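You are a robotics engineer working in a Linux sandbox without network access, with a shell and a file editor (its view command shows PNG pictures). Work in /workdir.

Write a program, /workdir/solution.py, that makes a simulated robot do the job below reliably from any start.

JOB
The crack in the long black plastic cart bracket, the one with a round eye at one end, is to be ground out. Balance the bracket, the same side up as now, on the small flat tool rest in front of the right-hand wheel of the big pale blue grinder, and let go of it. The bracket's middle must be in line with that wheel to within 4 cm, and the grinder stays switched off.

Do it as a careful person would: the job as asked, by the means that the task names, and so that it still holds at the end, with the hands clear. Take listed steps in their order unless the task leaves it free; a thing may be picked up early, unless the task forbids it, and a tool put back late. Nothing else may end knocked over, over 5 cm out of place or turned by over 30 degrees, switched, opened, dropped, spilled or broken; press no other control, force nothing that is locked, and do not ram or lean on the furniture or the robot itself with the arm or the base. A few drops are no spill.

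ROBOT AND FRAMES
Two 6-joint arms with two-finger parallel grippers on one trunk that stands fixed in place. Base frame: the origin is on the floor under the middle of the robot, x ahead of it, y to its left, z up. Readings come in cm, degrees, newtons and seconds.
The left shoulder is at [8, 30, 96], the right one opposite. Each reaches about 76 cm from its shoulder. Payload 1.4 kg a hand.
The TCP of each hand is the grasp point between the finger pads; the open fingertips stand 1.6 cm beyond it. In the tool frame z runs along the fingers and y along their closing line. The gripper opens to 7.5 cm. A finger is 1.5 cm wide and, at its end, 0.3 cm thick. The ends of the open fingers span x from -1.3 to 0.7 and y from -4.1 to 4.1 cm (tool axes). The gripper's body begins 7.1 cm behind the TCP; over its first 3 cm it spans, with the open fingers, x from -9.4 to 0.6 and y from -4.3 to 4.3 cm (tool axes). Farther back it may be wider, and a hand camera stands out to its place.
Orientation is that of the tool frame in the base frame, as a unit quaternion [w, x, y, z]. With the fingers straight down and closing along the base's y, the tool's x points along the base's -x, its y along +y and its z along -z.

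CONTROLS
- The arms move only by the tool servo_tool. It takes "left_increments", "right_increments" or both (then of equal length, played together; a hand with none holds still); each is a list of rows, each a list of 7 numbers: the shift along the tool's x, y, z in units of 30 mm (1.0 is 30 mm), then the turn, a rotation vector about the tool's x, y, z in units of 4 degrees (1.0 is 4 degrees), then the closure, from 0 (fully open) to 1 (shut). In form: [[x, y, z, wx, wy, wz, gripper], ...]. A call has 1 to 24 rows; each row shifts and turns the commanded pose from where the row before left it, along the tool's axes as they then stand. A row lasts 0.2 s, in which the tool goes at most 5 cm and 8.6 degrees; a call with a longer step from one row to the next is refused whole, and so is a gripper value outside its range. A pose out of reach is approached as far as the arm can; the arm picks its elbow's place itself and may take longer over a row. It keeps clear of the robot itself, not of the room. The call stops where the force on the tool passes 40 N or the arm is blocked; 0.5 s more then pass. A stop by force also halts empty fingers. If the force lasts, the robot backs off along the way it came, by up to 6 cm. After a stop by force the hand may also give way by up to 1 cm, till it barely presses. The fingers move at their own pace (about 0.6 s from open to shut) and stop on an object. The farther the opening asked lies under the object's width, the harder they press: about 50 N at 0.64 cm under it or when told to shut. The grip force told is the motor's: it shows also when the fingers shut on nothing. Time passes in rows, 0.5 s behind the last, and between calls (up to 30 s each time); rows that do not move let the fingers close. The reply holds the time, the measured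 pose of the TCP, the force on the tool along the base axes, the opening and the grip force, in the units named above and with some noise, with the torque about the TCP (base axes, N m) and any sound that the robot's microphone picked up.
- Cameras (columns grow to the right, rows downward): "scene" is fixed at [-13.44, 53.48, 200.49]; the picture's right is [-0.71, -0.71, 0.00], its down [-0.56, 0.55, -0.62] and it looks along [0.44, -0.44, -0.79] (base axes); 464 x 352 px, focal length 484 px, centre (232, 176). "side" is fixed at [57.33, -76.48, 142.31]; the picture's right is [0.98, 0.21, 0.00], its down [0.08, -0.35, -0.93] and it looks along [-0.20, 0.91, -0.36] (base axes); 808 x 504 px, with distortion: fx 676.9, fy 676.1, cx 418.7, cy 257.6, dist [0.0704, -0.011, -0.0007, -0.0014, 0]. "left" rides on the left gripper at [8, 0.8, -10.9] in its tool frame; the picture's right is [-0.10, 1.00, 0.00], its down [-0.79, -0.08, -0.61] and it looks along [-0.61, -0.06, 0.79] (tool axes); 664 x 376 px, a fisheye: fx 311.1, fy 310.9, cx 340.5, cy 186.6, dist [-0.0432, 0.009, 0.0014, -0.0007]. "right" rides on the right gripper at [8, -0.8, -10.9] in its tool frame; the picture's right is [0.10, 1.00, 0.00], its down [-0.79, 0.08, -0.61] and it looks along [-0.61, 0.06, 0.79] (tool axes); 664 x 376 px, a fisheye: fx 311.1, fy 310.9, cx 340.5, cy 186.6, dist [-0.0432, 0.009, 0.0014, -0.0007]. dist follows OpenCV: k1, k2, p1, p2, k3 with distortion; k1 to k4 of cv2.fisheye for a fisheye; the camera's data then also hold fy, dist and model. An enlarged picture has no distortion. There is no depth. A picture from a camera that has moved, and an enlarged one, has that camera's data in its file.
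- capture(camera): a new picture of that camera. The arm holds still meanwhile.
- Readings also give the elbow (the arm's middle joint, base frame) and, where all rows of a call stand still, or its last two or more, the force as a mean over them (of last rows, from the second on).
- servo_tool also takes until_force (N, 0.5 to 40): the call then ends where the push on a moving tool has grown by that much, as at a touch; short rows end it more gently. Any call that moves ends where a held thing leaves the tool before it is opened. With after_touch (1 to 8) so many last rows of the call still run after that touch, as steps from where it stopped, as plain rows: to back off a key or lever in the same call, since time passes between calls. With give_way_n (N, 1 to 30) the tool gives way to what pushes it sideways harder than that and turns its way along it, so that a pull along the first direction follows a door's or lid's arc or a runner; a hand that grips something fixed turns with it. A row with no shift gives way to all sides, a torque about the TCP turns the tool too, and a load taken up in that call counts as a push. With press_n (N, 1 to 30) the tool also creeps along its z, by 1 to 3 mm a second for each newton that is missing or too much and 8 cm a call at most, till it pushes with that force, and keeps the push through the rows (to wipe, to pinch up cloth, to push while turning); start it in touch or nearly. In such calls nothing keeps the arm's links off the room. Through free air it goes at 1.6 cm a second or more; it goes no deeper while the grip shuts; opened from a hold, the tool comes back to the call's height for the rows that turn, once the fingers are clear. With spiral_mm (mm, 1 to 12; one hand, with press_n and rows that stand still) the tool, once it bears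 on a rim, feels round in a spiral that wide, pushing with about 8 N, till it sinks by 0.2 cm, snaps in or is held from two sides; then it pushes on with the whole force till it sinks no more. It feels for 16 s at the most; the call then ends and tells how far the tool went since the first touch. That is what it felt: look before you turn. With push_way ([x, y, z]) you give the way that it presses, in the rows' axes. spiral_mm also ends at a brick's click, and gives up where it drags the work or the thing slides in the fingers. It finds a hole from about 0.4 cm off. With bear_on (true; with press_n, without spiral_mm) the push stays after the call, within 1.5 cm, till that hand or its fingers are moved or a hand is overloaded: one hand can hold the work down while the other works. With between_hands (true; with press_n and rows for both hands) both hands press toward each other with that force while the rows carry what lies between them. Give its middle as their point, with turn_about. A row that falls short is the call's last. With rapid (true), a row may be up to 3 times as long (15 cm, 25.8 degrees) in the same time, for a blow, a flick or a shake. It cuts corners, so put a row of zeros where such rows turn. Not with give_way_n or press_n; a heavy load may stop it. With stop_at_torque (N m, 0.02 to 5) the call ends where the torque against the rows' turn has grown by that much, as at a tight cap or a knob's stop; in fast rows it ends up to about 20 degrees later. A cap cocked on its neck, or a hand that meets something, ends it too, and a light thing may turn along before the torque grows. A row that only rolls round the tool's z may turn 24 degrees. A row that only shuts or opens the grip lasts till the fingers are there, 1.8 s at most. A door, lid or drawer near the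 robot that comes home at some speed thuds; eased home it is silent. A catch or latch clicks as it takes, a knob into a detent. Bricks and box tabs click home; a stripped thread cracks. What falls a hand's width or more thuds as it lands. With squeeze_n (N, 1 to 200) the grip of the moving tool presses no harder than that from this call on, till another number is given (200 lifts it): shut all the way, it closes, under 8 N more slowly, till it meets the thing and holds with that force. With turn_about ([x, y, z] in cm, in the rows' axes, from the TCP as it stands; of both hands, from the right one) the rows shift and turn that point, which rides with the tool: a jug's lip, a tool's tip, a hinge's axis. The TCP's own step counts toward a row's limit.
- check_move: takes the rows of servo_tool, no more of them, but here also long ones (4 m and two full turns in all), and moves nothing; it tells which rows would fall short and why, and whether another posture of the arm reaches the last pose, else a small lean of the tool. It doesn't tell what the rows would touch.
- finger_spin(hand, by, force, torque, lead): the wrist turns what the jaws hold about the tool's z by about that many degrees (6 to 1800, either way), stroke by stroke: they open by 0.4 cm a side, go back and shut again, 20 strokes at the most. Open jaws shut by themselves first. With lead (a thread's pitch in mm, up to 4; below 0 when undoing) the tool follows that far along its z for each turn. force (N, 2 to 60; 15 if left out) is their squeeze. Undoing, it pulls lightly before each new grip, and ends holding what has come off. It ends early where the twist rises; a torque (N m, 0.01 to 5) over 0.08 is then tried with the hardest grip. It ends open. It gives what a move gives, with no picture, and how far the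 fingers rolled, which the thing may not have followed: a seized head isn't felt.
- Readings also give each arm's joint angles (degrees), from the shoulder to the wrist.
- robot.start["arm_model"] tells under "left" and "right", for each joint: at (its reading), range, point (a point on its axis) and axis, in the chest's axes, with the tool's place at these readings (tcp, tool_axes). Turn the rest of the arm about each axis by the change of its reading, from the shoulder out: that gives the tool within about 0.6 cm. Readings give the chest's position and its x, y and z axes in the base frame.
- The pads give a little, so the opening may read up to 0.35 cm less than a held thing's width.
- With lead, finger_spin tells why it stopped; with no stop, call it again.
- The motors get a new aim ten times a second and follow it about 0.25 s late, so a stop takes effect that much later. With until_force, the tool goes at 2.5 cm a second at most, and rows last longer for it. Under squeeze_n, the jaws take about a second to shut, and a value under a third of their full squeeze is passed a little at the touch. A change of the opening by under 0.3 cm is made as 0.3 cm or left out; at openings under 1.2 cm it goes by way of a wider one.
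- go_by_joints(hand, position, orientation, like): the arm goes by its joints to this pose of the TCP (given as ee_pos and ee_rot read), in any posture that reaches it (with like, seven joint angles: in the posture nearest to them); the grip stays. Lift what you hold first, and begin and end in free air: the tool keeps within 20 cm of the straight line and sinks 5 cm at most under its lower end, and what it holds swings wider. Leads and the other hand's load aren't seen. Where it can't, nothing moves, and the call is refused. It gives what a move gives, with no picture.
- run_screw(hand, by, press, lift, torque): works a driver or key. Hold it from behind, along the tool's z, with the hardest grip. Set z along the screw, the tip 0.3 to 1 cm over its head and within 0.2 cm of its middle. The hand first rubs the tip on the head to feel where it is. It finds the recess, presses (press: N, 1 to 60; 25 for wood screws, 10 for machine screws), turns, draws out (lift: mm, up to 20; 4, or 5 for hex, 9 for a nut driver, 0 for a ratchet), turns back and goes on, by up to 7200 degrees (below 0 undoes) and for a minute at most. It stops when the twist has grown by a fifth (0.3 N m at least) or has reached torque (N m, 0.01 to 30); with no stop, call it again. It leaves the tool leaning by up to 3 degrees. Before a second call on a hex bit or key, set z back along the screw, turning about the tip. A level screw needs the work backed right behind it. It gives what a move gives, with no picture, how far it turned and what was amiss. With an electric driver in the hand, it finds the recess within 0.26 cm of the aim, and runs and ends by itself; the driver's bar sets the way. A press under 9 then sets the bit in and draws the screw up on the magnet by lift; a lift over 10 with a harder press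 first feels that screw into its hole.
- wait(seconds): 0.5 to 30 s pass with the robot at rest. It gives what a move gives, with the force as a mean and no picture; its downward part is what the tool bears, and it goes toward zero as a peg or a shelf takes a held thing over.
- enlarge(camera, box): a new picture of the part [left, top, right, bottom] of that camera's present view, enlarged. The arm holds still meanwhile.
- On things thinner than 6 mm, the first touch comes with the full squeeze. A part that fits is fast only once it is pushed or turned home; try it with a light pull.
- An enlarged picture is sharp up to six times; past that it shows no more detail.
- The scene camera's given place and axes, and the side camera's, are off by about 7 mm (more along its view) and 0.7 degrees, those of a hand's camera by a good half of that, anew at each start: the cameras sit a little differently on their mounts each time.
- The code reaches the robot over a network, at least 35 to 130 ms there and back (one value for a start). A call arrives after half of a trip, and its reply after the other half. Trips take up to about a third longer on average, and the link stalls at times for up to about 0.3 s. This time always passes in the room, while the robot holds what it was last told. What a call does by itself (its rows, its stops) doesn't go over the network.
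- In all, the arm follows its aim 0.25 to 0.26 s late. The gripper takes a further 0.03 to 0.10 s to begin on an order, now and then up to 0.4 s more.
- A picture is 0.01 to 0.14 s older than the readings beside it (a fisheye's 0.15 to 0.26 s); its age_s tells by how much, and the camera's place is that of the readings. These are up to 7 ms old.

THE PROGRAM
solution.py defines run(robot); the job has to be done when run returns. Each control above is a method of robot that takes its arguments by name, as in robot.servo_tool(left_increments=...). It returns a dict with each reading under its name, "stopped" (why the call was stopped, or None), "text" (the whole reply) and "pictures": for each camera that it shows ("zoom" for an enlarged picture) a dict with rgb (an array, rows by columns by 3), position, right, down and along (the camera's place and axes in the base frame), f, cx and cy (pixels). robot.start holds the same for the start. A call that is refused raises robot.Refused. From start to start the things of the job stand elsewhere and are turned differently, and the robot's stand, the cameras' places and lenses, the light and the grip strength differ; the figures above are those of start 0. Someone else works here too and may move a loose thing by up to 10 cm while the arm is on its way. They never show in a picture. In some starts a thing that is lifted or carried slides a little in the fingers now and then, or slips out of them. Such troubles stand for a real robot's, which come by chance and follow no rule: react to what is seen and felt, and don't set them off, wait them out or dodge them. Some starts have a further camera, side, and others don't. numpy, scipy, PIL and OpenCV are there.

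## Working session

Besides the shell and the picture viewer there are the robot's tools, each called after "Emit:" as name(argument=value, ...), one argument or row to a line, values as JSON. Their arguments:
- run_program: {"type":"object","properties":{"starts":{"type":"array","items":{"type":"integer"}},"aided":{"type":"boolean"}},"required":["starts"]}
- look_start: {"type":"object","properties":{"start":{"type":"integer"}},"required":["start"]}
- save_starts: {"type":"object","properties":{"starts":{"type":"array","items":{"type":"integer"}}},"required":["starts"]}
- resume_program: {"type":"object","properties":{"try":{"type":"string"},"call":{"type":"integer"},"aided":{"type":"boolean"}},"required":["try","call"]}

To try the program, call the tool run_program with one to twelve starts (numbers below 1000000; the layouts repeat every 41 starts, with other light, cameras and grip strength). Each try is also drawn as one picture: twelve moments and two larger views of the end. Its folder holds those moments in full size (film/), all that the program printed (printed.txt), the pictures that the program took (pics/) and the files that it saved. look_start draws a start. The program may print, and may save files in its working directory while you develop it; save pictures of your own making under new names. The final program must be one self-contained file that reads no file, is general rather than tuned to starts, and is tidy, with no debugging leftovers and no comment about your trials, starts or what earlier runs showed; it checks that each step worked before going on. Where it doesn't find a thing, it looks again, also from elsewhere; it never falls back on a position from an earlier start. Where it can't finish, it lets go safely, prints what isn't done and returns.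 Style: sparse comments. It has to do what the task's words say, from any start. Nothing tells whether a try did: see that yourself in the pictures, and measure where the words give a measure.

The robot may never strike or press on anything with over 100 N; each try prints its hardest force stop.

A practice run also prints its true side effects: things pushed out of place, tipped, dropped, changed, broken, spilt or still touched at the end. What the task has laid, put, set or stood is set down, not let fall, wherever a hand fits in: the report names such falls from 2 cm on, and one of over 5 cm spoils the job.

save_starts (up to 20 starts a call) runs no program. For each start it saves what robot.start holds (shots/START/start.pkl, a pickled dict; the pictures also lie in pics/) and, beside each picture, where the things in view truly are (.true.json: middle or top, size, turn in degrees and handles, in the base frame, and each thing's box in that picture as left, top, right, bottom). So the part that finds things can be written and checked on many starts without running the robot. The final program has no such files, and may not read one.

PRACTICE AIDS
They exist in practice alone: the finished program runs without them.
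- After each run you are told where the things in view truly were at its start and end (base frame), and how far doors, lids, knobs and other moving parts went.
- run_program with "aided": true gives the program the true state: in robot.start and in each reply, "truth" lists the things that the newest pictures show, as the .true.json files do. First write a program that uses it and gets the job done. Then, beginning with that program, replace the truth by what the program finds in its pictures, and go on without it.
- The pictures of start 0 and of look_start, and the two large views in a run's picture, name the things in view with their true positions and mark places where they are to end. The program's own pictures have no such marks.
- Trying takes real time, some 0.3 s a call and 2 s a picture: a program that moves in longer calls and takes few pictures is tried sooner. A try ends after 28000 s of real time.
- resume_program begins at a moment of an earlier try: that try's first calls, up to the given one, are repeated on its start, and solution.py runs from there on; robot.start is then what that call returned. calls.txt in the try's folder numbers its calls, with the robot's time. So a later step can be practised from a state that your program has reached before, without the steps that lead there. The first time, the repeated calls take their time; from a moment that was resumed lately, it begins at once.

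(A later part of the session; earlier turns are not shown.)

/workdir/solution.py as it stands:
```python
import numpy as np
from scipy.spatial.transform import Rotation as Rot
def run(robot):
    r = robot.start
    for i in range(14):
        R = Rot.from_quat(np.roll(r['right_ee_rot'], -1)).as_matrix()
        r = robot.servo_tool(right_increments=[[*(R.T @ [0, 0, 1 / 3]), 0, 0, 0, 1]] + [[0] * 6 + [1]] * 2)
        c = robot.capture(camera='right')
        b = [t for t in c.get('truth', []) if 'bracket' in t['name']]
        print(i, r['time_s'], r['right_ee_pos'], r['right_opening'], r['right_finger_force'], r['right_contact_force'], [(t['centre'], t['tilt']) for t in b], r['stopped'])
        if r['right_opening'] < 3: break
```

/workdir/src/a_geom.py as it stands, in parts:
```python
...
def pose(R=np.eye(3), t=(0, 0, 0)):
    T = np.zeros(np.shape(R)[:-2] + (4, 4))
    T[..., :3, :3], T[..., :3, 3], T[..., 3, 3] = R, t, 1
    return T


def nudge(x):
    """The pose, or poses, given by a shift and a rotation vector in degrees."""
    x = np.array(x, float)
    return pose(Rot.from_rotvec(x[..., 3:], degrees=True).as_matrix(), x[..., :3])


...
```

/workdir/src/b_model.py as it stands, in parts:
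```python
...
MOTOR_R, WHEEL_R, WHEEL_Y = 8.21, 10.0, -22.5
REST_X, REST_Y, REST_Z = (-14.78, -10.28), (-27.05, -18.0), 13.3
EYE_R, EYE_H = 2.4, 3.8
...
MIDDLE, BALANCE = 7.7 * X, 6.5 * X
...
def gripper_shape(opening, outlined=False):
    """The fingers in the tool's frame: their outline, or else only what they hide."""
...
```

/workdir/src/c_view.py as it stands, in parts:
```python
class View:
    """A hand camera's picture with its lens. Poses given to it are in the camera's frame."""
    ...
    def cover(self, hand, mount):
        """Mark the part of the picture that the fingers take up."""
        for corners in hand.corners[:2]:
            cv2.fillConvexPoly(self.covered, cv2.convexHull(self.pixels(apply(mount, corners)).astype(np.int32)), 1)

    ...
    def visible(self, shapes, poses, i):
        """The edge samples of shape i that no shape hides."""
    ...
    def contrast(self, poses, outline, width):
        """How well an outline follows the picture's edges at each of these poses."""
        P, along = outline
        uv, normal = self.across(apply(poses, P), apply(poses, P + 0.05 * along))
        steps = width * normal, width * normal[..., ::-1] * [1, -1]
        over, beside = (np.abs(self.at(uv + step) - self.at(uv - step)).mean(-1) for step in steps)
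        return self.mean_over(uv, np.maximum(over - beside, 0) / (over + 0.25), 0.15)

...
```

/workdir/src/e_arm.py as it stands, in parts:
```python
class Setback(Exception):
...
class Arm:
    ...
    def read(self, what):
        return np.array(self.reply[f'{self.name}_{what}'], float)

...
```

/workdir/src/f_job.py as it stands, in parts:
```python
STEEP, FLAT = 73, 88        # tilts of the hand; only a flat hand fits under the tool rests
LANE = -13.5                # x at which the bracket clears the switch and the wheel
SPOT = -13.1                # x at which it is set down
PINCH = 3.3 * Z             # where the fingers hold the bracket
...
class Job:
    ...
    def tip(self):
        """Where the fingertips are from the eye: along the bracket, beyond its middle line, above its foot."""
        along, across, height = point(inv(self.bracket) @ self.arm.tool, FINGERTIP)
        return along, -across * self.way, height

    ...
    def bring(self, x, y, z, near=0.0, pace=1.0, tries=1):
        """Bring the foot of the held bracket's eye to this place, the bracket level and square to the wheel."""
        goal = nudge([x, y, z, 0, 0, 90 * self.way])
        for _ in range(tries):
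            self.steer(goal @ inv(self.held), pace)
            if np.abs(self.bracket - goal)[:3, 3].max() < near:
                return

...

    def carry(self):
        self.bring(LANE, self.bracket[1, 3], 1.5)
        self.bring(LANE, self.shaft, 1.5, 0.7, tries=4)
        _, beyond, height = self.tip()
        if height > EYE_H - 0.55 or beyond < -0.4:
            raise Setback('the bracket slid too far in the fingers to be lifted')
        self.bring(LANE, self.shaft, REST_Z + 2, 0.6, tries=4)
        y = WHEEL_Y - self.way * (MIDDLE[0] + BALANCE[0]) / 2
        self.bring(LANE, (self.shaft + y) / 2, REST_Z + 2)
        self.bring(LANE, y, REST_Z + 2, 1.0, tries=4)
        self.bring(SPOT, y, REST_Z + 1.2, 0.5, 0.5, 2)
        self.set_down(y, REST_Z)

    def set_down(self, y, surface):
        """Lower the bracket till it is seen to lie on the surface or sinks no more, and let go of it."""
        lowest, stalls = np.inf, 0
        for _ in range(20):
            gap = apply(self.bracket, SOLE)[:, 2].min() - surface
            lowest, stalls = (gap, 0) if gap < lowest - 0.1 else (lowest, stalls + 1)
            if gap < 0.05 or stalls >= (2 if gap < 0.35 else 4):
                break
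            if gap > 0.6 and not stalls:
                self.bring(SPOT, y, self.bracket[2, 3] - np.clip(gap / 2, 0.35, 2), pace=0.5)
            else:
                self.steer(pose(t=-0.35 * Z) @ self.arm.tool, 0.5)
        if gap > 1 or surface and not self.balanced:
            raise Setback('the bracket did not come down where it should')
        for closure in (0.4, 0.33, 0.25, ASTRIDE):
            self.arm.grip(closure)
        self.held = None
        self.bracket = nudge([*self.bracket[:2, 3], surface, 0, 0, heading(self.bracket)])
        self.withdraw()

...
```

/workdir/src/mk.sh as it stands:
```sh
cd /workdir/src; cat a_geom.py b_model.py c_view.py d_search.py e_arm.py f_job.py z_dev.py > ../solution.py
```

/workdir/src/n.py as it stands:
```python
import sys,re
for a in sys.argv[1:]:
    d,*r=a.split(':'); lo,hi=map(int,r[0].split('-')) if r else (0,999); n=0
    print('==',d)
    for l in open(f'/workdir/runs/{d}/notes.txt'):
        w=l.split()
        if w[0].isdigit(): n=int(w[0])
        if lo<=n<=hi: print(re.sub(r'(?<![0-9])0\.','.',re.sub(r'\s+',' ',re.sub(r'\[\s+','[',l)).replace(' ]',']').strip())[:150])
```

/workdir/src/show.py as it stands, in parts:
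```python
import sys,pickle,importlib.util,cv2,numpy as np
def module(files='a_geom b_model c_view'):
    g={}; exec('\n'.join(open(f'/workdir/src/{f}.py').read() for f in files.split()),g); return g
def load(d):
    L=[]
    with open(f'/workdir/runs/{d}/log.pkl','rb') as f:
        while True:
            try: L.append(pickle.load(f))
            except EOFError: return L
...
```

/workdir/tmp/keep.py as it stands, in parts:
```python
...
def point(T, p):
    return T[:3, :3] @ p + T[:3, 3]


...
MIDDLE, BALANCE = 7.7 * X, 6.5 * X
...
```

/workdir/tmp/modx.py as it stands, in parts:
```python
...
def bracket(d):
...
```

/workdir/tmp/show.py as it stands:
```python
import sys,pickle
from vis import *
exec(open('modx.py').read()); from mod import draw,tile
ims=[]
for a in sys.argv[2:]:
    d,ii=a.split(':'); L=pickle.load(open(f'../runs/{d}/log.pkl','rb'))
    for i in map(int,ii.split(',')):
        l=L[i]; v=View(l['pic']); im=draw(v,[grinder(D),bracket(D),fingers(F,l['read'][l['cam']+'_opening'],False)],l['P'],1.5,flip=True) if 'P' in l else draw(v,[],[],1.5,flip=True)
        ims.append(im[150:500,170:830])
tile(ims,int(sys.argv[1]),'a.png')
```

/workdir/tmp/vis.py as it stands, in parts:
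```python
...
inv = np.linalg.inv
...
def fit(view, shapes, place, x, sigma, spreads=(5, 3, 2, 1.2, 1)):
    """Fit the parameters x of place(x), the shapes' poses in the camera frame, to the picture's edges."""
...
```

Emit:
resume_program(
  try="015_start48",
  call=43,
  aided=true,
)

```text
start 48: the program ran to its end; ended at 62 s after 12 calls; force stops 0; side effects: none; picture: runs/016_start48/film.png
truly, at the start (base frame, cm): cracked cart bracket middle [54.6, 22.4, 91.9], turned 86.0 degrees; drill bit middle [55.6, -27.0, 90.2], turned 6.0 degrees; drill bit middle [55.4, -26.4, 90.2], turned 6.0 degrees; drill bit middle [55.3, -25.7, 90.2], turned 6.0 degrees; drill bit middle [55.2, -25.0, 90.2], turned 6.0 degrees; drill bit middle [55.1, -24.4, 90.2], turned 6.0 degrees; drill bit middle [55.0, -23.7, 90.2], turned 6.0 degrees; drill bit middle [54.8, -23.1, 90.2], turned 6.0 degrees; thread die middle [59.4, -38.5, 90.4], turned -90.0 degrees; plastic offcut middle [61.0, -26.9, 90.2], turned -122.0 degrees; big grinder switch middle [57.3, 17.5, 94.2], turned to -25.0 degrees (shut -25.0, open 25.0); tap wrench middle [63.7, -38.8, 91.9], turned -60.0 degrees; hex nut middle [66.1, -25.2, 90.9], turned 17.0 degrees; shallow tin middle [67.0, -24.4, 91.5], turned -90.0 degrees; washer middle [68.2, -24.1, 90.5], turned -149.0 degrees; hex nut middle [68.6, -22.9, 90.9], turned -165.0 degrees
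truly, at the end (base frame, cm): cracked cart bracket middle [53.0, 15.1, 91.9], turned 90.0 degrees; big grinder switch middle [57.3, 17.5, 94.2], turned to -25.0 degrees (shut -25.0, open 25.0); coarse grinding wheel middle [67.0, -3.0, 106.2], turned to 0.0 degrees (shut 0.0, open 360.0); backing pad middle [58.5, -7.1, 91.2], turned -90.0 degrees; big grinder right eye shield middle [66.1, -3.0, 119.9], turned to 160.0 degrees (shut -48.0, open 160.0); gusset plate middle [70.5, -9.0, 90.1], turned -50.0 degrees; big grinder left eye shield middle [56.3, 42.0, 114.5], turned to -48.0 degrees (shut -48.0, open 160.0); solder spool middle [75.2, -13.7, 91.5], turned -55.0 degrees; drill bit middle [54.8, -23.1, 90.2], turned 6.0 degrees; drill bit middle [55.0, -23.7, 90.2], turned 6.0 degrees; big grinder cord middle [83.0, 23.9, 92.1]; drill bit middle [55.1, -24.4, 90.2], turned 6.0 degrees; fine grinding wheel middle [67.0, 42.0, 106.2], turned to 0.0 degrees (shut 0.0, open 360.0); brass cap middle [72.4, -18.9, 90.4], turned -90.0 degrees; drill bit middle [55.2, -25.0, 90.2], turned 6.0 degrees; drill bit middle [55.3, -25.7, 90.2], turned 6.0 degrees
truly, parts that move: big grinder switch turns from -25 (shut) to 25 (open) degrees: -25 at the start, -25 to -25 on the way, -25 at the end; big grinder left eye shield turns from -48 (shut) to 160 (open) degrees: -48 at the start, -48 to -48 on the way, -48 at the end; fine grinding wheel turns from 0 (shut) to 360 (open) degrees: 0 at the start, 0 to 0 on the way, 0 at the end; coarse grinding wheel turns from 0 (shut) to 360 (open) degrees: 0 at the start, 0 to 0 on the way, 0 at the end; big grinder right eye shield turns from -48 (shut) to 160 (open) degrees: 160 at the start, 160 to 160 on the way, 160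 at the end; small grinding wheel turns from 0 (shut) to 360 (open) degrees: 0 at the start, 0 to 0 on the way, 0 at the end
0 55.3 [52.11, 9.25, 97.12] 4.72 50.7 [0.7, 2.0, -3.4] [([53.1, 16.6, 93.6], 1)] None
1 56.6 [52.06, 9.17, 97.91] 4.72 50.7 [0.3, 1.8, -4.4] [([53.0, 16.5, 94.4], 1)] None
2 57.8 [52.04, 9.1, 99.02] 4.72 50.6 [0.6, 0.5, -4.1] [([53.0, 16.5, 95.5], 1)] None
3 59.0 [52.06, 9.1, 99.8] 4.72 50.5 [1.1, 0.4, -4.1] [([53.0, 16.5, 96.3], 1)] None
4 60.4 [52.02, 9.03, 100.89] 4.72 50.9 [-0.4, 0.1, -4.6] [([53.0, 16.4, 97.4], 1)] None
5 62.2 [52.18, 9.39, 103.76] 0.0 40.0 [-0.6, 0.4, 0.2] [([53.0, 15.1, 91.9], 0)] stopped in row 3 (right hand): the held thing left the tool; the commanded pose is now the measured one
```

```bash
cd /workdir; cp tmp/keep.py solution.py; cd src; cat > t16.py <<'EOF'
from show import *
import glob,os
globals().update(module('a_geom b_model'))
for d in sorted(sum([glob.glob('../runs/'+a) for a in sys.argv[1:]],[])):
    d=os.path.basename(d); L=load(d); out=[]
    for l in L:
        if l['held'] is None or l['B'] is None or 'carry' not in l['stack']: continue
        B=l['B']; E=inv(l['P'][0])@l['P'][1]
        if point(B,MIDDLE)[1]<-9 and B[2,3]>12: break
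        s=np.clip((-2-B[1,3])/B[1,0],0,17.8)
        out.append('z%.1f %.1f(%+.1f)'%(B[2,3],-point(B,s*X)[0],point(E,s*X)[0]-point(B,s*X)[0]))
    print(d[9:],'L' if L[-1]['cam']=='left' else 'R',' '.join(out).replace('0.','.'))
EOF
python3 t16.py '014*' '015*'
```

```text
13 L z.4 14.3(+.2) z.8 14.1(+.2) z15.5 14.2(+.2)
14 R z.4 13.9(-.0) z.6 14.1(+.1) z1.7 13.8(+.2) z15.8 14.2(+.2)
16 L z.9 14.1(+.5) z1.8 13.9(+.5) z14.5 14.8(+.2) z16.0 14.0(+.2)
17 L z.6 13.9(+.3) z1.3 14.1(+.6) z14.9 14.8(+.1) z16.6 14.0(+.3) z15.3 13.6(+.0)
18 L z1.1 14.0(+.5) z1.3 14.2(+.5) z14.8 14.6(+.2) z16.2 14.0(+.2) z15.3 13.6(+.1)
19 R z.4 14.0(+.2) z.6 14.1(+.2) z2.3 13.7(+.2) z14.8 14.1(+.2)
21 L z.8 14.5(+.3) z1.6 13.8(+.3) z15.4 14.3(+.3)
22 L z.3 13.9(-.1) z1.7 13.6(+.7) z15.0 15.1(+.1) z16.7 13.9(+.2) z15.5 13.6(+.1)
41 L z.5 14.0(+.4) z1.6 14.2(+.5) z14.9 14.8(+.1) z16.0 13.8(+.1) z15.7 13.6(+.1)
42 R z.5 14.0(-.0) z.4 14.4(+.3) z1.8 13.8(+.3) z14.7 14.2(+.1) z17.0 13.8(+.2) z15.2 13.7(+.2)
44 R z.4 14.0(+.2) z1.1 13.9(+.2) z15.3 14.4(+.2) z17.4 14.1(+.2) z14.7 13.9(+.2)
45 R z.4 14.1(+.2) z1.1 14.3(+.2) z15.0 14.3(+.1)
47 L z1.0 14.2(+.3) z1.4 14.3(+.3) z14.8 14.7(+.2) z16.4 13.7(+.2) z15.5 13.6(+.1)
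48 R z.5 14.4(+.2) z.9 13.9(+.2)
49 L z.8 13.9(+.0) z2.3 13.7(+.5) z1.5 13.9(+.5) z14.1 14.4(+.1) z15.5 14.0(+.2)
50 R z.4 14.1(+.3) z1.0 14.1(+.2) z15.2 14.4(+.1) z16.7 14.1(+.2) z15.8 13.6(+.2)
52 R z.3 14.3(+.2) z2.3 13.8(+.1) z1.3 13.7(+.1) z13.9 13.8(+.2) z17.6 14.2(+.1) z15.0 13.7(+.2)
53 R z.3 14.3(+.2) z2.5 14.2(+.5) z1.6 14.1(+.4) z14.0 14.1(+.0) z15.4 13.6(+.1)
```

```bash
cd /workdir/src; python3 - <<'EOF'
s=open('f_job.py').read()
i=s.index("    def carry(self):"); j=s.index("    def set_down(self")
s=s[:i]+'''    def carry(self):
        """Raise the bracket between the bench's edge and the switch, take it over the rest and set it down."""
        self.bring(LANE, self.bracket[1, 3], 1.2)
        self.bring(LANE, self.shaft, 1.2)
        self.bring(SPOT, self.shaft, 1.5, (0.35, 0.8, 1), tries=4)
        _, beyond, height = self.tip()
        if height > EYE_H - 0.55 or beyond < -0.4:
            raise Setback('the bracket slid too far in the fingers to be lifted')
        if point(self.bracket, BALANCE)[0] > SPOT + 0.55:
            self.bring(LANE, self.shaft, 1.5, (0.35, 0.8, 1), tries=4)
        for x, z in ((SPOT, 5), (SPOT + 0.4, 8.5), (SPOT + 0.4, 12)):
            self.bring(x, self.shaft, z)
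        self.bring(LANE, self.shaft, REST_Z + 2, 0.6, tries=4)
        y = WHEEL_Y - self.way * (MIDDLE[0] + BALANCE[0]) / 2
        self.bring(LANE, (self.shaft + y) / 2, REST_Z + 2)
        self.bring(LANE, y, REST_Z + 2, 1.0, tries=4)
        self.bring(SPOT, y, REST_Z + 1.2, 0.5, 0.5, 2)
        self.set_down(y, REST_Z)

'''+s[j:]
s=s.replace("            if np.abs(self.bracket - goal)[:3, 3].max() < near:","            if (np.abs(self.bracket - goal)[:3, 3] < near).all():")
s=s.replace("# x at which the bracket clears the switch and the wheel","# x at which the bracket's eye passes the switch and the wheel")
s=s.replace("# x at which it is set down","# x at which it is raised and set down")
open('f_job.py','w').write(s)
EOF
sh mk.sh
```

```text
(no output)
```

Emit:
run_program(
  starts=[48,9,22,43,46,51],
  aided=true,
)

```text
start 48: the program ran to its end; ended at 104 s after 86 calls; force stops 0; side effects: none; picture: runs/017_start48/film.png
truly, at the start (base frame, cm): cracked cart bracket middle [54.6, 22.4, 91.9], turned 86.0 degrees; drill bit middle [55.6, -27.0, 90.2], turned 6.0 degrees; drill bit middle [55.4, -26.4, 90.2], turned 6.0 degrees; drill bit middle [55.3, -25.7, 90.2], turned 6.0 degrees; drill bit middle [55.2, -25.0, 90.2], turned 6.0 degrees; drill bit middle [55.1, -24.4, 90.2], turned 6.0 degrees; drill bit middle [55.0, -23.7, 90.2], turned 6.0 degrees; drill bit middle [54.8, -23.1, 90.2], turned 6.0 degrees; thread die middle [59.4, -38.5, 90.4], turned -90.0 degrees; plastic offcut middle [61.0, -26.9, 90.2], turned -122.0 degrees; big grinder switch middle [57.3, 17.5, 94.2], turned to -25.0 degrees (shut -25.0, open 25.0); tap wrench middle [63.7, -38.8, 91.9], turned -60.0 degrees; hex nut middle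 [66.1, -25.2, 90.9], turned 17.0 degrees; shallow tin middle [67.0, -24.4, 91.5], turned -90.0 degrees; washer middle [68.2, -24.1, 90.5], turned -149.0 degrees; hex nut middle [68.6, -22.9, 90.9], turned -165.0 degrees
truly, at the end (base frame, cm): cracked cart bracket middle [54.2, -2.6, 105.3], turned 89.0 degrees; drill bit middle [55.6, -27.0, 90.2], turned 6.0 degrees; drill bit middle [55.4, -26.4, 90.2], turned 6.0 degrees; drill bit middle [55.3, -25.7, 90.2], turned 6.0 degrees; drill bit middle [55.2, -25.0, 90.2], turned 6.0 degrees; drill bit middle [55.1, -24.4, 90.2], turned 6.0 degrees; drill bit middle [55.0, -23.7, 90.2], turned 6.0 degrees; drill bit middle [54.8, -23.1, 90.2], turned 6.0 degrees; big grinder left eye shield middle [56.3, 42.0, 114.5], turned to -48.0 degrees (shut -48.0, open 160.0); big grinder switch middle [57.3, 17.5, 94.2], turned to -25.0 degrees (shut -25.0, open 25.0); thread die middle [59.4, -38.5, 90.4], turned -90.0 degrees; plastic offcut middle [61.0, -26.9, 90.2], turned -122.0 degrees; tap wrench middle [63.7, -38.8, 91.9], turned -60.0 degrees; fine grinding wheel middle [67.0, 42.0, 106.2], turned to 0.0 degrees (shut 0.0, open 360.0); hex nut middle [66.1, -25.2, 90.9], turned 17.0 degrees; backing pad middle [58.5, -7.1, 91.2], turned -90.0 degrees
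truly, parts that move: big grinder switch turns from -25 (shut) to 25 (open) degrees: -25 at the start, -25 to -25 on the way, -25 at the end; big grinder left eye shield turns from -48 (shut) to 160 (open) degrees: -48 at the start, -48 to -48 on the way, -48 at the end; fine grinding wheel turns from 0 (shut) to 360 (open) degrees: 0 at the start, 0 to 0 on the way, 0 at the end; coarse grinding wheel turns from 0 (shut) to 360 (open) degrees: 0 at the start, 0 to 0 on the way, 0 at the end; big grinder right eye shield turns from -48 (shut) to 160 (open) degrees: 160 at the start, 160 to 160 on the way, 160 at the end; small grinding wheel turns from 0 (shut) to 360 (open) degrees: 0 at the start, 0 to 0 on the way, 0 at the end
The bracket is balanced on the rest.

start 9: the program ran to its end; ended at 169 s after 137 calls; force stops 0; side effects: none; picture: runs/017_start9/film.png
truly, at the start (base frame, cm): cracked cart bracket middle [55.3, 5.9, 91.9], turned 88.0 degrees; drill bit middle [54.8, -28.1, 90.2], turned 6.0 degrees; drill bit middle [55.0, -28.7, 90.2], turned 6.0 degrees; drill bit middle [55.1, -29.4, 90.2], turned 6.0 degrees; drill bit middle [55.2, -30.0, 90.2], turned 6.0 degrees; drill bit middle [55.3, -30.7, 90.2], turned 6.0 degrees; drill bit middle [55.4, -31.4, 90.2], turned 6.0 degrees; drill bit middle [55.6, -32.0, 90.2], turned 6.0 degrees; plastic offcut middle [61.0, -31.9, 90.2], turned -122.0 degrees; thread die middle [59.4, -43.5, 90.4], turned -90.0 degrees; backing pad middle [58.5, -12.1, 91.2], turned -90.0 degrees; hex nut middle [66.1, -30.2, 90.9], turned 17.0 degrees; shallow tin middle [67.0, -29.4, 91.5], turned -90.0 degrees; tap wrench middle [63.7, -43.8, 91.9], turned -60.0 degrees; big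 grinder switch middle [57.3, 12.5, 94.2], turned to -25.0 degrees (shut -25.0, open 25.0); brass cap middle [72.4, -23.9, 90.4], turned -90.0 degrees
truly, at the end (base frame, cm): cracked cart bracket middle [54.2, -7.6, 105.3], turned 90.0 degrees; drill bit middle [54.8, -28.1, 90.2], turned 6.0 degrees; drill bit middle [55.0, -28.7, 90.2], turned 6.0 degrees; drill bit middle [55.1, -29.4, 90.2], turned 6.0 degrees; drill bit middle [55.2, -30.0, 90.2], turned 6.0 degrees; drill bit middle [55.3, -30.7, 90.2], turned 6.0 degrees; drill bit middle [55.4, -31.4, 90.2], turned 6.0 degrees; drill bit middle [55.6, -32.0, 90.2], turned 6.0 degrees; big grinder left eye shield middle [56.3, 37.0, 114.5], turned to -48.0 degrees (shut -48.0, open 160.0); plastic offcut middle [61.0, -31.9, 90.2], turned -122.0 degrees; thread die middle [59.4, -43.5, 90.4], turned -90.0 degrees; big grinder switch middle [57.3, 12.5, 94.2], turned to -25.0 degrees (shut -25.0, open 25.0); backing pad middle [58.5, -12.1, 91.2], turned -90.0 degrees; tap wrench middle [63.7, -43.8, 91.9], turned -60.0 degrees; fine grinding wheel middle [67.0, 37.0, 106.2], turned to 0.0 degrees (shut 0.0, open 360.0); hex nut middle [66.1, -30.2, 90.9], turned 17.0 degrees
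truly, parts that move: big grinder switch turns from -25 (shut) to 25 (open) degrees: -25 at the start, -25 to -25 on the way, -25 at the end; big grinder left eye shield turns from -48 (shut) to 160 (open) degrees: -48 at the start, -48 to -48 on the way, -48 at the end; fine grinding wheel turns from 0 (shut) to 360 (open) degrees: 0 at the start, 0 to 0 on the way, 0 at the end; coarse grinding wheel turns from 0 (shut) to 360 (open) degrees: 0 at the start, 0 to 0 on the way, 0 at the end; big grinder right eye shield turns from -48 (shut) to 160 (open) degrees: 160 at the start, 160 to 160 on the way, 160 at the end; small grinding wheel turns from 0 (shut) to 360 (open) degrees: 0 at the start, 0 to 0 on the way, 0 at the end; small grinder right eye shield turns from -48 (shut) to 160 (open) degrees: 160 at the start, 160 to 160 on the way, 160 at the end
The bracket is balanced on the rest.

start 22: the program ran to its end; ended at 118 s after 85 calls; force stops 0; side effects: none; picture: runs/017_start22/film.png
truly, at the start (base frame, cm): cracked cart bracket middle [59.0, 8.1, 91.9], turned -90.0 degrees; drill bit middle [59.8, -28.1, 90.2], turned 6.0 degrees; drill bit middle [60.0, -28.7, 90.2], turned 6.0 degrees; drill bit middle [60.1, -29.4, 90.2], turned 6.0 degrees; drill bit middle [60.2, -30.0, 90.2], turned 6.0 degrees; drill bit middle [60.3, -30.7, 90.2], turned 6.0 degrees; drill bit middle [60.4, -31.4, 90.2], turned 6.0 degrees; drill bit middle [60.6, -32.0, 90.2], turned 6.0 degrees; plastic offcut middle [66.0, -31.9, 90.2], turned -122.0 degrees; thread die middle [64.4, -43.5, 90.4], turned -90.0 degrees; big grinder switch middle [62.3, 12.5, 94.2], turned to -25.0 degrees (shut -25.0, open 25.0); backing pad middle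 [63.5, -12.1, 91.2], turned -90.0 degrees; hex nut middle [71.1, -30.2, 90.9], turned 17.0 degrees; tap wrench middle [68.7, -43.8, 91.9], turned -60.0 degrees; shallow tin middle [72.0, -29.4, 91.5], turned -90.0 degrees; washer middle [73.2, -29.1, 90.5], turned -149.0 degrees
truly, at the end (base frame, cm): cracked cart bracket middle [59.5, -9.2, 105.3], turned -90.0 degrees; drill bit middle [59.8, -28.1, 90.2], turned 6.0 degrees; drill bit middle [60.0, -28.7, 90.2], turned 6.0 degrees; drill bit middle [60.1, -29.4, 90.2], turned 6.0 degrees; drill bit middle [60.2, -30.0, 90.2], turned 6.0 degrees; drill bit middle [60.3, -30.7, 90.2], turned 6.0 degrees; drill bit middle [60.4, -31.4, 90.2], turned 6.0 degrees; drill bit middle [60.6, -32.0, 90.2], turned 6.0 degrees; big grinder left eye shield middle [61.3, 37.0, 114.5], turned to -48.0 degrees (shut -48.0, open 160.0); thread die middle [64.4, -43.5, 90.4], turned -90.0 degrees; plastic offcut middle [66.0, -31.9, 90.2], turned -122.0 degrees; big grinder switch middle [62.3, 12.5, 94.2], turned to -25.0 degrees (shut -25.0, open 25.0); backing pad middle [63.5, -12.1, 91.2], turned -90.0 degrees; tap wrench middle [68.7, -43.8, 91.9], turned -60.0 degrees
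truly, parts that move: big grinder switch turns from -25 (shut) to 25 (open) degrees: -25 at the start, -25 to -25 on the way, -25 at the end; big grinder left eye shield turns from -48 (shut) to 160 (open) degrees: -48 at the start, -48 to -48 on the way, -48 at the end; big grinder right eye shield turns from -48 (shut) to 160 (open) degrees: 160 at the start, 160 to 160 on the way, 160 at the end; coarse grinding wheel turns from 0 (shut) to 360 (open) degrees: 0 at the start, 0 to 0 on the way, 0 at the end; fine grinding wheel turns from 0 (shut) to 360 (open) degrees: 0 at the start, 0 to 0 on the way, 0 at the end; small grinder right eye shield turns from -48 (shut) to 160 (open) degrees: 160 at the start, 160 to 160 on the way, 160 at the end; small grinding wheel turns from 0 (shut) to 360 (open) degrees: 0 at the start, 0 to 0 on the way, 0 at the end
The bracket is balanced on the rest.

start 43: the program ran to its end; ended at 117 s after 93 calls; force stops 0; side effects: none; picture: runs/017_start43/film.png
truly, at the start (base frame, cm): cracked cart bracket middle [58.4, 9.1, 91.9], turned -90.0 degrees; drill bit middle [59.8, -28.1, 90.2], turned 6.0 degrees; drill bit middle [60.0, -28.7, 90.2], turned 6.0 degrees; drill bit middle [60.1, -29.4, 90.2], turned 6.0 degrees; drill bit middle [60.2, -30.0, 90.2], turned 6.0 degrees; drill bit middle [60.3, -30.7, 90.2], turned 6.0 degrees; drill bit middle [60.4, -31.4, 90.2], turned 6.0 degrees; drill bit middle [60.6, -32.0, 90.2], turned 6.0 degrees; plastic offcut middle [66.0, -31.9, 90.2], turned -122.0 degrees; thread die middle [64.4, -43.5, 90.4], turned -90.0 degrees; big grinder switch middle [62.3, 12.5, 94.2], turned to -25.0 degrees (shut -25.0, open 25.0); backing pad middle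 [63.5, -12.1, 91.2], turned -90.0 degrees; hex nut middle [71.1, -30.2, 90.9], turned 17.0 degrees; tap wrench middle [68.7, -43.8, 91.9], turned -60.0 degrees; shallow tin middle [72.0, -29.4, 91.5], turned -90.0 degrees; washer middle [73.2, -29.1, 90.5], turned -149.0 degrees
truly, at the end (base frame, cm): cracked cart bracket middle [59.2, -9.0, 105.3], turned -89.0 degrees; drill bit middle [59.8, -28.1, 90.2], turned 6.0 degrees; drill bit middle [60.0, -28.7, 90.2], turned 6.0 degrees; drill bit middle [60.1, -29.4, 90.2], turned 6.0 degrees; drill bit middle [60.2, -30.0, 90.2], turned 6.0 degrees; drill bit middle [60.3, -30.7, 90.2], turned 6.0 degrees; drill bit middle [60.4, -31.4, 90.2], turned 6.0 degrees; drill bit middle [60.6, -32.0, 90.2], turned 6.0 degrees; big grinder left eye shield middle [61.3, 37.0, 114.5], turned to -48.0 degrees (shut -48.0, open 160.0); plastic offcut middle [66.0, -31.9, 90.2], turned -122.0 degrees; thread die middle [64.4, -43.5, 90.4], turned -90.0 degrees; big grinder switch middle [62.3, 12.5, 94.2], turned to -25.0 degrees (shut -25.0, open 25.0); backing pad middle [63.5, -12.1, 91.2], turned -90.0 degrees; tap wrench middle [68.7, -43.8, 91.9], turned -60.0 degrees
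truly, parts that move: big grinder switch turns from -25 (shut) to 25 (open) degrees: -25 at the start, -25 to -25 on the way, -25 at the end; big grinder left eye shield turns from -48 (shut) to 160 (open) degrees: -48 at the start, -48 to -48 on the way, -48 at the end; coarse grinding wheel turns from 0 (shut) to 360 (open) degrees: 0 at the start, 0 to 0 on the way, 0 at the end; big grinder right eye shield turns from -48 (shut) to 160 (open) degrees: 160 at the start, 160 to 160 on the way, 160 at the end; fine grinding wheel turns from 0 (shut) to 360 (open) degrees: 0 at the start, 0 to 0 on the way, 0 at the end; small grinder right eye shield turns from -48 (shut) to 160 (open) degrees: 160 at the start, 160 to 160 on the way, 160 at the end; small grinding wheel turns from 0 (shut) to 360 (open) degrees: 0 at the start, 0 to 0 on the way, 0 at the end
The bracket is balanced on the rest.

start 46: the program ran to its end; ended at 174 s after 152 calls; force stops 0; side effects: none; picture: runs/017_start46/film.png
truly, at the start (base frame, cm): cracked cart bracket middle [54.9, 4.3, 91.9], turned 89.0 degrees; drill bit middle [54.8, -33.1, 90.2], turned 6.0 degrees; drill bit middle [55.0, -33.7, 90.2], turned 6.0 degrees; drill bit middle [55.1, -34.4, 90.2], turned 6.0 degrees; drill bit middle [55.2, -35.0, 90.2], turned 6.0 degrees; drill bit middle [55.3, -35.7, 90.2], turned 6.0 degrees; drill bit middle [55.4, -36.4, 90.2], turned 6.0 degrees; drill bit middle [55.6, -37.0, 90.2], turned 6.0 degrees; plastic offcut middle [61.0, -36.9, 90.2], turned -122.0 degrees; backing pad middle [58.5, -17.1, 91.2], turned -90.0 degrees; hex nut middle [66.1, -35.2, 90.9], turned 17.0 degrees; thread die middle [59.4, -48.5, 90.4], turned -90.0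 degrees; shallow tin middle [67.0, -34.4, 91.5], turned -90.0 degrees; tap wrench middle [63.7, -48.8, 91.9], turned -60.0 degrees; gusset plate middle [70.5, -19.0, 90.1], turned -50.0 degrees; brass cap middle [72.4, -28.9, 90.4], turned -90.0 degrees
truly, at the end (base frame, cm): cracked cart bracket middle [54.8, -12.2, 105.3], turned 90.0 degrees; drill bit middle [54.8, -33.1, 90.2], turned 6.0 degrees; drill bit middle [55.0, -33.7, 90.2], turned 6.0 degrees; drill bit middle [55.1, -34.4, 90.2], turned 6.0 degrees; drill bit middle [55.2, -35.0, 90.2], turned 6.0 degrees; drill bit middle [55.3, -35.7, 90.2], turned 6.0 degrees; drill bit middle [55.4, -36.4, 90.2], turned 6.0 degrees; drill bit middle [55.6, -37.0, 90.2], turned 6.0 degrees; big grinder left eye shield middle [56.3, 32.0, 114.5], turned to -48.0 degrees (shut -48.0, open 160.0); plastic offcut middle [61.0, -36.9, 90.2], turned -122.0 degrees; backing pad middle [58.5, -17.1, 91.2], turned -90.0 degrees; thread die middle [59.4, -48.5, 90.4], turned -90.0 degrees; small grinding wheel middle [63.5, 46.8, 103.0], turned to 0.0 degrees (shut 0.0, open 360.0); big grinder switch middle [57.3, 7.5, 94.2], turned to -25.0 degrees (shut -25.0, open 25.0); small grinder right eye shield middle [62.9, 46.8, 112.7], turned to 160.0 degrees (shut -48.0, open 160.0); fine grinding wheel middle [67.0, 32.0, 106.2], turned to 0.0 degrees (shut 0.0, open 360.0)
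truly, parts that move: big grinder left eye shield turns from -48 (shut) to 160 (open) degrees: -48 at the start, -48 to -48 on the way, -48 at the end; small grinding wheel turns from 0 (shut) to 360 (open) degrees: 0 at the start, 0 to 0 on the way, 0 at the end; big grinder switch turns from -25 (shut) to 25 (open) degrees: -25 at the start, -25 to -25 on the way, -25 at the end; fine grinding wheel turns from 0 (shut) to 360 (open) degrees: 0 at the start, 0 to 0 on the way, 0 at the end; small grinder right eye shield turns from -48 (shut) to 160 (open) degrees: 160 at the start, 160 to 160 on the way, 160 at the end; coarse grinding wheel turns from 0 (shut) to 360 (open) degrees: 0 at the start, 0 to 0 on the way, 0 at the end; big grinder right eye shield turns from -48 (shut) to 160 (open) degrees: 160 at the start, 160 to 160 on the way, 160 at the end; small grinder switch turns from -25 (shut) to 25 (open) degrees: -25 at the start, -25 to -25 on the way, -25 at the end
The bracket is balanced on the rest.

start 51: the program ran to its end; ended at 96 s after 76 calls; force stops 0; side effects: none; picture: runs/017_start51/film.png
truly, at the start (base frame, cm): cracked cart bracket middle [54.6, 21.1, 91.9], turned 84.0 degrees; drill bit middle [55.3, -25.7, 90.2], turned 6.0 degrees; drill bit middle [55.2, -25.0, 90.2], turned 6.0 degrees; drill bit middle [55.1, -24.4, 90.2], turned 6.0 degrees; drill bit middle [55.0, -23.7, 90.2], turned 6.0 degrees; drill bit middle [54.8, -23.1, 90.2], turned 6.0 degrees; thread die middle [59.4, -38.5, 90.4], turned -90.0 degrees; plastic offcut middle [61.0, -26.9, 90.2], turned -122.0 degrees; big grinder switch middle [57.3, 17.5, 94.2], turned to -25.0 degrees (shut -25.0, open 25.0); tap wrench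 middle [63.7, -38.8, 91.9], turned -60.0 degrees; shallow tin middle [67.0, -24.4, 91.5], turned -90.0 degrees; backing pad middle [58.5, -7.1, 91.2], turned -90.0 degrees; big grinder left eye shield middle [56.3, 42.0, 114.5], turned to -48.0 degrees (shut -48.0, open 160.0); brass cap middle [72.4, -18.9, 90.4], turned -90.0 degrees; steel shim middle [73.6, -37.0, 90.1], turned -66.0 degrees; fine grinding wheel middle [67.0, 42.0, 106.2], turned to 0.0 degrees (shut 0.0, open 360.0)
truly, at the end (base frame, cm): cracked cart bracket middle [54.4, -2.1, 105.3], turned 89.0 degrees; drill bit middle [55.6, -27.0, 90.2], turned 6.0 degrees; drill bit middle [55.4, -26.4, 90.2], turned 6.0 degrees; drill bit middle [55.3, -25.7, 90.2], turned 6.0 degrees; drill bit middle [55.2, -25.0, 90.2], turned 6.0 degrees; drill bit middle [55.1, -24.4, 90.2], turned 6.0 degrees; drill bit middle [55.0, -23.7, 90.2], turned 6.0 degrees; drill bit middle [54.8, -23.1, 90.2], turned 6.0 degrees; big grinder left eye shield middle [56.3, 42.0, 114.5], turned to -48.0 degrees (shut -48.0, open 160.0); big grinder switch middle [57.3, 17.5, 94.2], turned to -25.0 degrees (shut -25.0, open 25.0); thread die middle [59.4, -38.5, 90.4], turned -90.0 degrees; plastic offcut middle [61.0, -26.9, 90.2], turned -122.0 degrees; tap wrench middle [63.7, -38.8, 91.9], turned -60.0 degrees; fine grinding wheel middle [67.0, 42.0, 106.2], turned to 0.0 degrees (shut 0.0, open 360.0); hex nut middle [66.1, -25.2, 90.9], turned 17.0 degrees; backing pad middle [58.5, -7.1, 91.2], turned -90.0 degrees
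truly, parts that move: big grinder switch turns from -25 (shut) to 25 (open) degrees: -25 at the start, -25 to -25 on the way, -25 at the end; big grinder left eye shield turns from -48 (shut) to 160 (open) degrees: -48 at the start, -48 to -48 on the way, -48 at the end; fine grinding wheel turns from 0 (shut) to 360 (open) degrees: 0 at the start, 0 to 0 on the way, 0 at the end; small grinding wheel turns from 0 (shut) to 360 (open) degrees: 0 at the start, 0 to 0 on the way, 0 at the end; small grinder right eye shield turns from -48 (shut) to 160 (open) degrees: 160 at the start, 160 to 160 on the way, 160 at the end; coarse grinding wheel turns from 0 (shut) to 360 (open) degrees: 0 at the start, 0 to 0 on the way, 0 at the end; big grinder right eye shield turns from -48 (shut) to 160 (open) degrees: 160 at the start, 160 to 160 on the way, 160 at the end
The bracket is balanced on the rest.
```

```bash
cd /workdir/src; python3 t16.py '017*'; python3 s.py '017*' | sed "s/  */ /g;s/'//g" | cut -c1-170; python3 n.py 017_start46:50-70 | cut -c1-132
```

```text
22 L z.1 14.0(-.1) z.1 14.2(+.1) z.7 13.6(+.1) z1.7 13.3(+.6) z1.5 13.7(+.5) z4.9 13.7(+.2) z8.3 12.9(+.0) z12.1 12.9(+.0) z15.3 13.7(+.1)
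43 L z.2 14.4(+.4) z1.1 14.3(+.6) z1.6 14.1(+.6) z4.8 13.9(+.7) z8.5 13.5(+.3) z11.9 13.2(+.4) z15.1 13.9(+.3)
46 R z.3 14.2(+.3) z.6 14.2(+.3) z1.3 14.0(+.5) z1.5 13.8(+.4) z5.2 13.5(+.4) z8.7 13.0(-.0) z11.9 12.8(+.1) z15.4 13.4(+.1)
48 R z1.2 13.8(+.2) z1.2 14.4(+.3) z1.5 13.5(+.3) z4.9 13.5(+.3) z11.0 13.1(-.3) z11.6 12.3(+.1) z14.3 13.2(+.0) z14.3 13.5(+.1) z15.7 13.7(+.1)
51 R z.3 13.8(+.0) z.4 14.0(+.2) z.8 13.8(+.2) z1.5 13.4(+.3) z5.7 13.2(+.2) z8.7 13.0(+.1) z12.9 12.8(+.1) z14.9 13.3(+.2)
9 R z.3 14.0(+.1) z.5 14.0(+.2) z1.8 13.4(+.2) z4.7 13.4(+.2) z8.5 12.9(+.1) z12.1 12.9(+.1) z15.3 13.3(+.1)
start22 34 err [0.5 0.2 0.2 1.3] share [0.65 0.76] tilt 4.0 back -11.0 tipz 2.7-2.8 end [-12.5 -23.7] loc [.79, .76] m .37 []
start43 38 err [0.6 0.2 0.1 2.4] share [0.64 0.69] tilt 3.0 back -11.1 tipz 2.5-2.8 end [-12.8 -23.5] loc [.77, .77] m .34 []
start46 63 err [0.7 0.3 0.2 1.7] share [0.65 0.67] tilt 4.0 back -10.8 tipz 2.7-3.0 end [-12.2 -21.7] loc [.71, .73] m .31 []
start48 36 err [0.6 0.3 0.3 1.6] share [0.71 0.7 ] tilt 4.0 back -11.3 tipz 2.7-2.8 end [-12.8 -22.1] loc [.75] m .36 []
start51 31 err [0.3 0.1 0.2 1.3] share [0.73 0.7 ] tilt 3.0 back -11.0 tipz 2.6-2.8 end [-12.6 -21.6] loc [.78] m .34 []
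start9 56 err [1.1 0.6 0.2 1.8] share [0.67 0.65] tilt 4.0 back -11.3 tipz 2.5-3.1 end [-12.8 -22.1] loc [.74] m .29 []
== 017_start46
50 r bring t136 [.73 .72] tip [.02 .54 2.87] mid [-12.69 -2.94 13.76] ypr 90 0 1 o4.7 TRUE [-12.8 -2.9 13.8] 90 1 dx.1/.2 F-3
51 r bring t138 [.79 .75] tip [-. .48 2.85] mid [-13.29 -3.04 17.34] ypr 90 1 1 o4.7 TRUE [-13.4 -3.1 17.3] 90 0 dx.2/.4 F-3
52 r bring t141 [.74 .7] tip [-.01 .46 2.84] mid [-13.63 -11.98 17.44] ypr 88 1 1 o4.7 TRUE [-13.8 -12.2 17.4] 89 0 dx.3/.9 F0
53 r bring t144 [.72 .74] tip [-.04 .42 2.69] mid [-13.53 -22.09 17.16] ypr 91 1 -2 o4.7 TRUE [-13.4 -22.1 17.] 90 1 dx.3/1.4 F0
54 r bring t146 [.72 .76] tip [-.03 .41 2.76] mid [-13.38 -22.23 17.1] ypr 90 1 0 o4.7 TRUE [-13.2 -22.2 17.] 90 0 dx.2/.3 F-3
55 r bring t148 [.7 .74] tip [-.05 .42 2.69] mid [-13.21 -22.03 16.21] ypr 90 -0 -1 o4.7 TRUE [-13. -22. 16.1] 90 1 dx.1/.4 F-1
56 r bring t150 [.7 .74] tip [-.05 .41 2.68] mid [-13.16 -21.98 15.61] ypr 90 -1 -0 o4.7 TRUE [-12.8 -21.9 15.5] 90 2 dx.2/.5 F-4
57 r set_do t151 [.7 .73] tip [-.04 .42 2.69] mid [-13.33 -22.04 15.67] ypr 90 -1 -0 o4.7 TRUE [-12.8 -21.9 15.6] 90 2 dx.2/.4 F-2
58 r set_do t153 [.69 .73] tip [-.04 .43 2.69] mid [-13.29 -22.03 15.65] ypr 89 -0 -0 o4.7 TRUE [-12.6 -21.9 15.6] 90 1 dx.1/.2 F1
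59 r set_do t154 [.7 .77] tip [-.04 .44 2.71] mid [-13.23 -22.03 15.42] ypr 89 -0 -1 o4.7 TRUE [-12.6 -21.8 15.4] 90 1 dx.0/.6 F1
60 r set_do t156 [.72 .75] tip [-.05 .4 2.67] mid [-13.04 -21.96 15.43] ypr 89 -0 -2 o4.7 TRUE [-12.5 -21.8 15.3] 90 1 dx.0/.4 F1
61 r set_do t157 [.71 .76] tip [-.05 .4 2.68] mid [-12.78 -21.87 15.38] ypr 89 -0 -3 o4.7 TRUE [-12.3 -21.7 15.3] 90 0 dx.1/.4 F1
62 r advanc t171 [.75 .72] tip [-.23 -12.26 8.37] mid [-12.44 -21.78 15.2] ypr 88 0 -0 o6.3 TRUE [-12.2 -21.7 15.3] 90 0 dx.8/1.3 F2
```

```bash
cd /workdir/src; python3 - <<'EOF'
from show import *
import glob,os,json
globals().update(module('a_geom b_model'))
for d in sorted(glob.glob('../runs/01[1-57]*')):
    d=os.path.basename(d); k=int(d.split('start')[1]); L=[l for l in load(d) if l['B'] is not None]
    st=pickle.load(open(f'../shots/{k}/start.pkl','rb'))
    T={}
    for f in glob.glob(f'../shots/{k}/pics/*.true.json'):
        j=json.load(open(f)); j=j if isinstance(j,list) else j.get('things',j)
        T.update({t['name']:t for t in j})
    G=np.array(T['backing pad']['centre'])-[58.5,-12.1,91.2]+[67,14.5,90]
    p=np.array(T['cracked cart bracket']['centre'])-G; out=[]; held=False
    for i,l in enumerate(L):
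        q=point(l['B'],[7.7,0,1.9])
        if l['held'] is None and not held and norm(q-p)>.9: out.append((i,l['stack'][0],p[:2].round(1).tolist(),q[:2].round(1).tolist()))
        p=q; held=l['held'] is not None
    if out: print(d,out)
EOF
```

```text
Traceback (most recent call last):
  File "<stdin>", line 11, in <module>
KeyError: 'backing pad'
```

```bash
cd /workdir/src; python3 - <<'EOF'
from show import *
import glob,os,json
globals().update(module('a_geom b_model'))
for d in sorted(glob.glob('../runs/01[1-57]*')):
    d=os.path.basename(d); k=int(d.split('start')[1]); L=[l for l in load(d) if l['B'] is not None]
    T={}
    for f in glob.glob(f'../shots/{k}/pics/*.true.json'):
        j=json.load(open(f)); j=j if isinstance(j,list) else j.get('things',j)
        T.update({t['name']:t for t in j})
    if 'tap wrench' not in T: print(d,'?'); continue
    G=np.array(T['tap wrench']['centre'])-[63.7,-43.8,91.9]+[67,14.5,90]
    p=np.array(T['cracked cart bracket']['centre'])-G; out=[]; held=False
    for i,l in enumerate(L):
        q=point(l['B'],[7.7,0,1.9])
        if l['held'] is None and not held and norm(q-p)>.9: out.append((i,l['stack'][0],p[:2].round(1).tolist(),q[:2].round(1).tolist()))
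        p=q; held=l['held'] is not None
    if out: print(d,out)
EOF
```

```text
(no output)
```

```bash
cd /workdir/src; cat > t17.py <<'EOF'
from show import *
import glob,os
from multiprocessing import Pool
np.set_printoptions(precision=2,suppress=True,linewidth=220)
globals().update(module('a_geom b_model c_view'))
def one(a):
    d,i=a; l=load(d)[i]; v=View(l['pic']); M=l['mount']; hand=gripper_shape(l['opening']); v.cover(hand,M); out=[]
    for dy in (0,-1.5,1.5,-3,3,-8,8):
        G=l['P'][0]; T=inv(G)@l['P'][1]; br=pose(t=[0,dy,0])@T; r=[]
        for slack in (1,4):
            def place(x):
                g=nudge(x[:6])@G; return g,g@br@nudge([x[6],x[7],0,0,0,x[8]]),M
            (G,B,_),f=v.fit([GRINDER,SILHOUETTE,hand],place,[.3]*3+[1]*3+[.05*slack,.05*slack,.25*slack],8,fitted=2); br=inv(G)@B
            r.append([f[1],norm((br-T)[:3,3])])
        out.append(r)
    return np.array(out)
jobs=[]
for d in sorted(glob.glob('../runs/017*')):
    d=os.path.basename(d)
    jobs+=[(d,i) for i,l in enumerate(load(d)) if l['stack'][0]=='approach' and len(l['found'])==2][:3]
R=np.array(Pool(2).map(one,jobs))
for k in range(3):
    r=R[k::3]; print('step',k,'true min',r[:,0,0,0].min().round(2))
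    for s in (0,1): print('  false max',[round(float(r[:,j,s,0][r[:,j,s,1]>.5].max(initial=0)),2) for j in range(1,7)])
EOF
time python3 t17.py
```

```text
step 0 true min 0.75
  false max [0.69, 0.66, 0.65, 0.62, 0.52, 0.54]
  false max [0.7, 0.7, 0.65, 0.65, 0.6, 0.55]
step 1 true min 0.67
  false max [0.61, 0.6, 0.6, 0.59, 0.57, 0.53]
  false max [0.8, 0.0, 0.63, 0.6, 0.57, 0.53]
step 2 true min 0.76
  false max [0.66, 0.61, 0.58, 0.59, 0.57, 0.52]
  false max [0.78, 0.0, 0.63, 0.62, 0.58, 0.53]
real	0m37.578s
user	1m13.716s
sys	0m0.334s
```

```bash
cd /workdir/src; cat > t18.py <<'EOF'
from show import *
import glob,os,copy
from multiprocessing import Pool
np.set_printoptions(precision=2,suppress=True,linewidth=220)
globals().update(module('a_geom b_model c_view'))
def one(a):
    d,i=a; l=load(d)[i]; v=View(l['pic']); M=l['mount']; hand=gripper_shape(l['opening']); v.cover(hand,M); out=[]
    for dy in (0,-1.5,1.5,-3,3,-8,8):
        G=l['P'][0]; T=inv(G)@l['P'][1]; br=pose(t=[0,dy,0])@T
        def place(x):
            g=nudge(x[:6])@G; return g,g@br@nudge([x[6],x[7],0,0,0,x[8]]),M
        if dy: (G,B,_),f=v.fit([GRINDER,SILHOUETTE,hand],place,[.3]*3+[1]*3+[.05,.05,.25],8,fitted=2)
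        else: B=l['P'][1]
        P,al=v.visible([SILHOUETTE,hand],(B,M),0)
        sh=np.arange(-11,11,.04); c=v.contrast(B@pose(t=sh[:,None]*X),(P,al),1.5)
        near=np.abs(sh)<.3; far=np.abs(sh)>.8
        eye=(P[:,0]<2.45)&(P[:,2]>.1); ce=v.contrast(B[None],(P[eye],al[eye]),1.5)[0]
        out.append([c[far].max()/c[near].max(),ce])
    return np.array(out)
jobs=[]
for d in sorted(glob.glob('../runs/01[57]*')):
    d=os.path.basename(d)
    jobs+=[(d,i) for i,l in enumerate(load(d)) if l['stack'][0]=='approach' and len(l['found'])==2][:3]
R=np.array(Pool(2).map(one,jobs))
for k in range(3):
    r=R[k::3]; print('step',k,'ratio true max',r[:,0,0].max().round(2),'false min',r[:,1:,0].min(0),'eye true min',r[:,0,1].min().round(2),'false max',r[:,1:,1].max(0))
EOF
time python3 t18.py
```

```text
multiprocessing.pool.RemoteTraceback: 
"""
Traceback (most recent call last):
  File "/workdir/src/t18.py", line 15, in one
    sh=np.arange(-11,11,.04); c=v.contrast(B@pose(t=sh[:,None]*X),(P,al),1.5)
                                             ~~~~^^^^^^^^^^^^^^^^
  File "<string>", line 21, in pose
ValueError: could not broadcast input array from shape (550,3) into shape (3,)
"""

The above exception was the direct cause of the following exception:

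Traceback (most recent call last):
  File "/workdir/src/t18.py", line 24, in <module>
    R=np.array(Pool(2).map(one,jobs))
               ~~~~~~~~~~~^^^^^^^^^^
ValueError: could not broadcast input array from shape (550,3) into shape (3,)

real	0m0.545s
user	0m0.529s
sys	0m0.284s
```

```bash
cd /workdir/src; sed -i 's/B@pose(t=sh\[:,None\]\*X)/B@nudge(np.outer(sh,np.eye(6)[0]))/' t18.py; time python3 t18.py
```

```text
step 0 ratio true max 0.9 false min [1.05 1.1  1.13 1.17 1.21 0.96] eye true min 0.26 false max [0.3  0.33 0.26 0.23 0.34 0.24]
step 1 ratio true max 0.8 false min [1.16 1.28 1.1  1.29 1.   1.34] eye true min 0.34 false max [0.2  0.18 0.22 0.19 0.14 0.1 ]
step 2 ratio true max 0.84 false min [1.18 0.71 1.04 1.15 1.06 1.  ] eye true min 0.38 false max [0.18 0.49 0.13 0.15 0.1  0.14]
real	0m41.716s
user	1m20.739s
sys	0m0.799s
```

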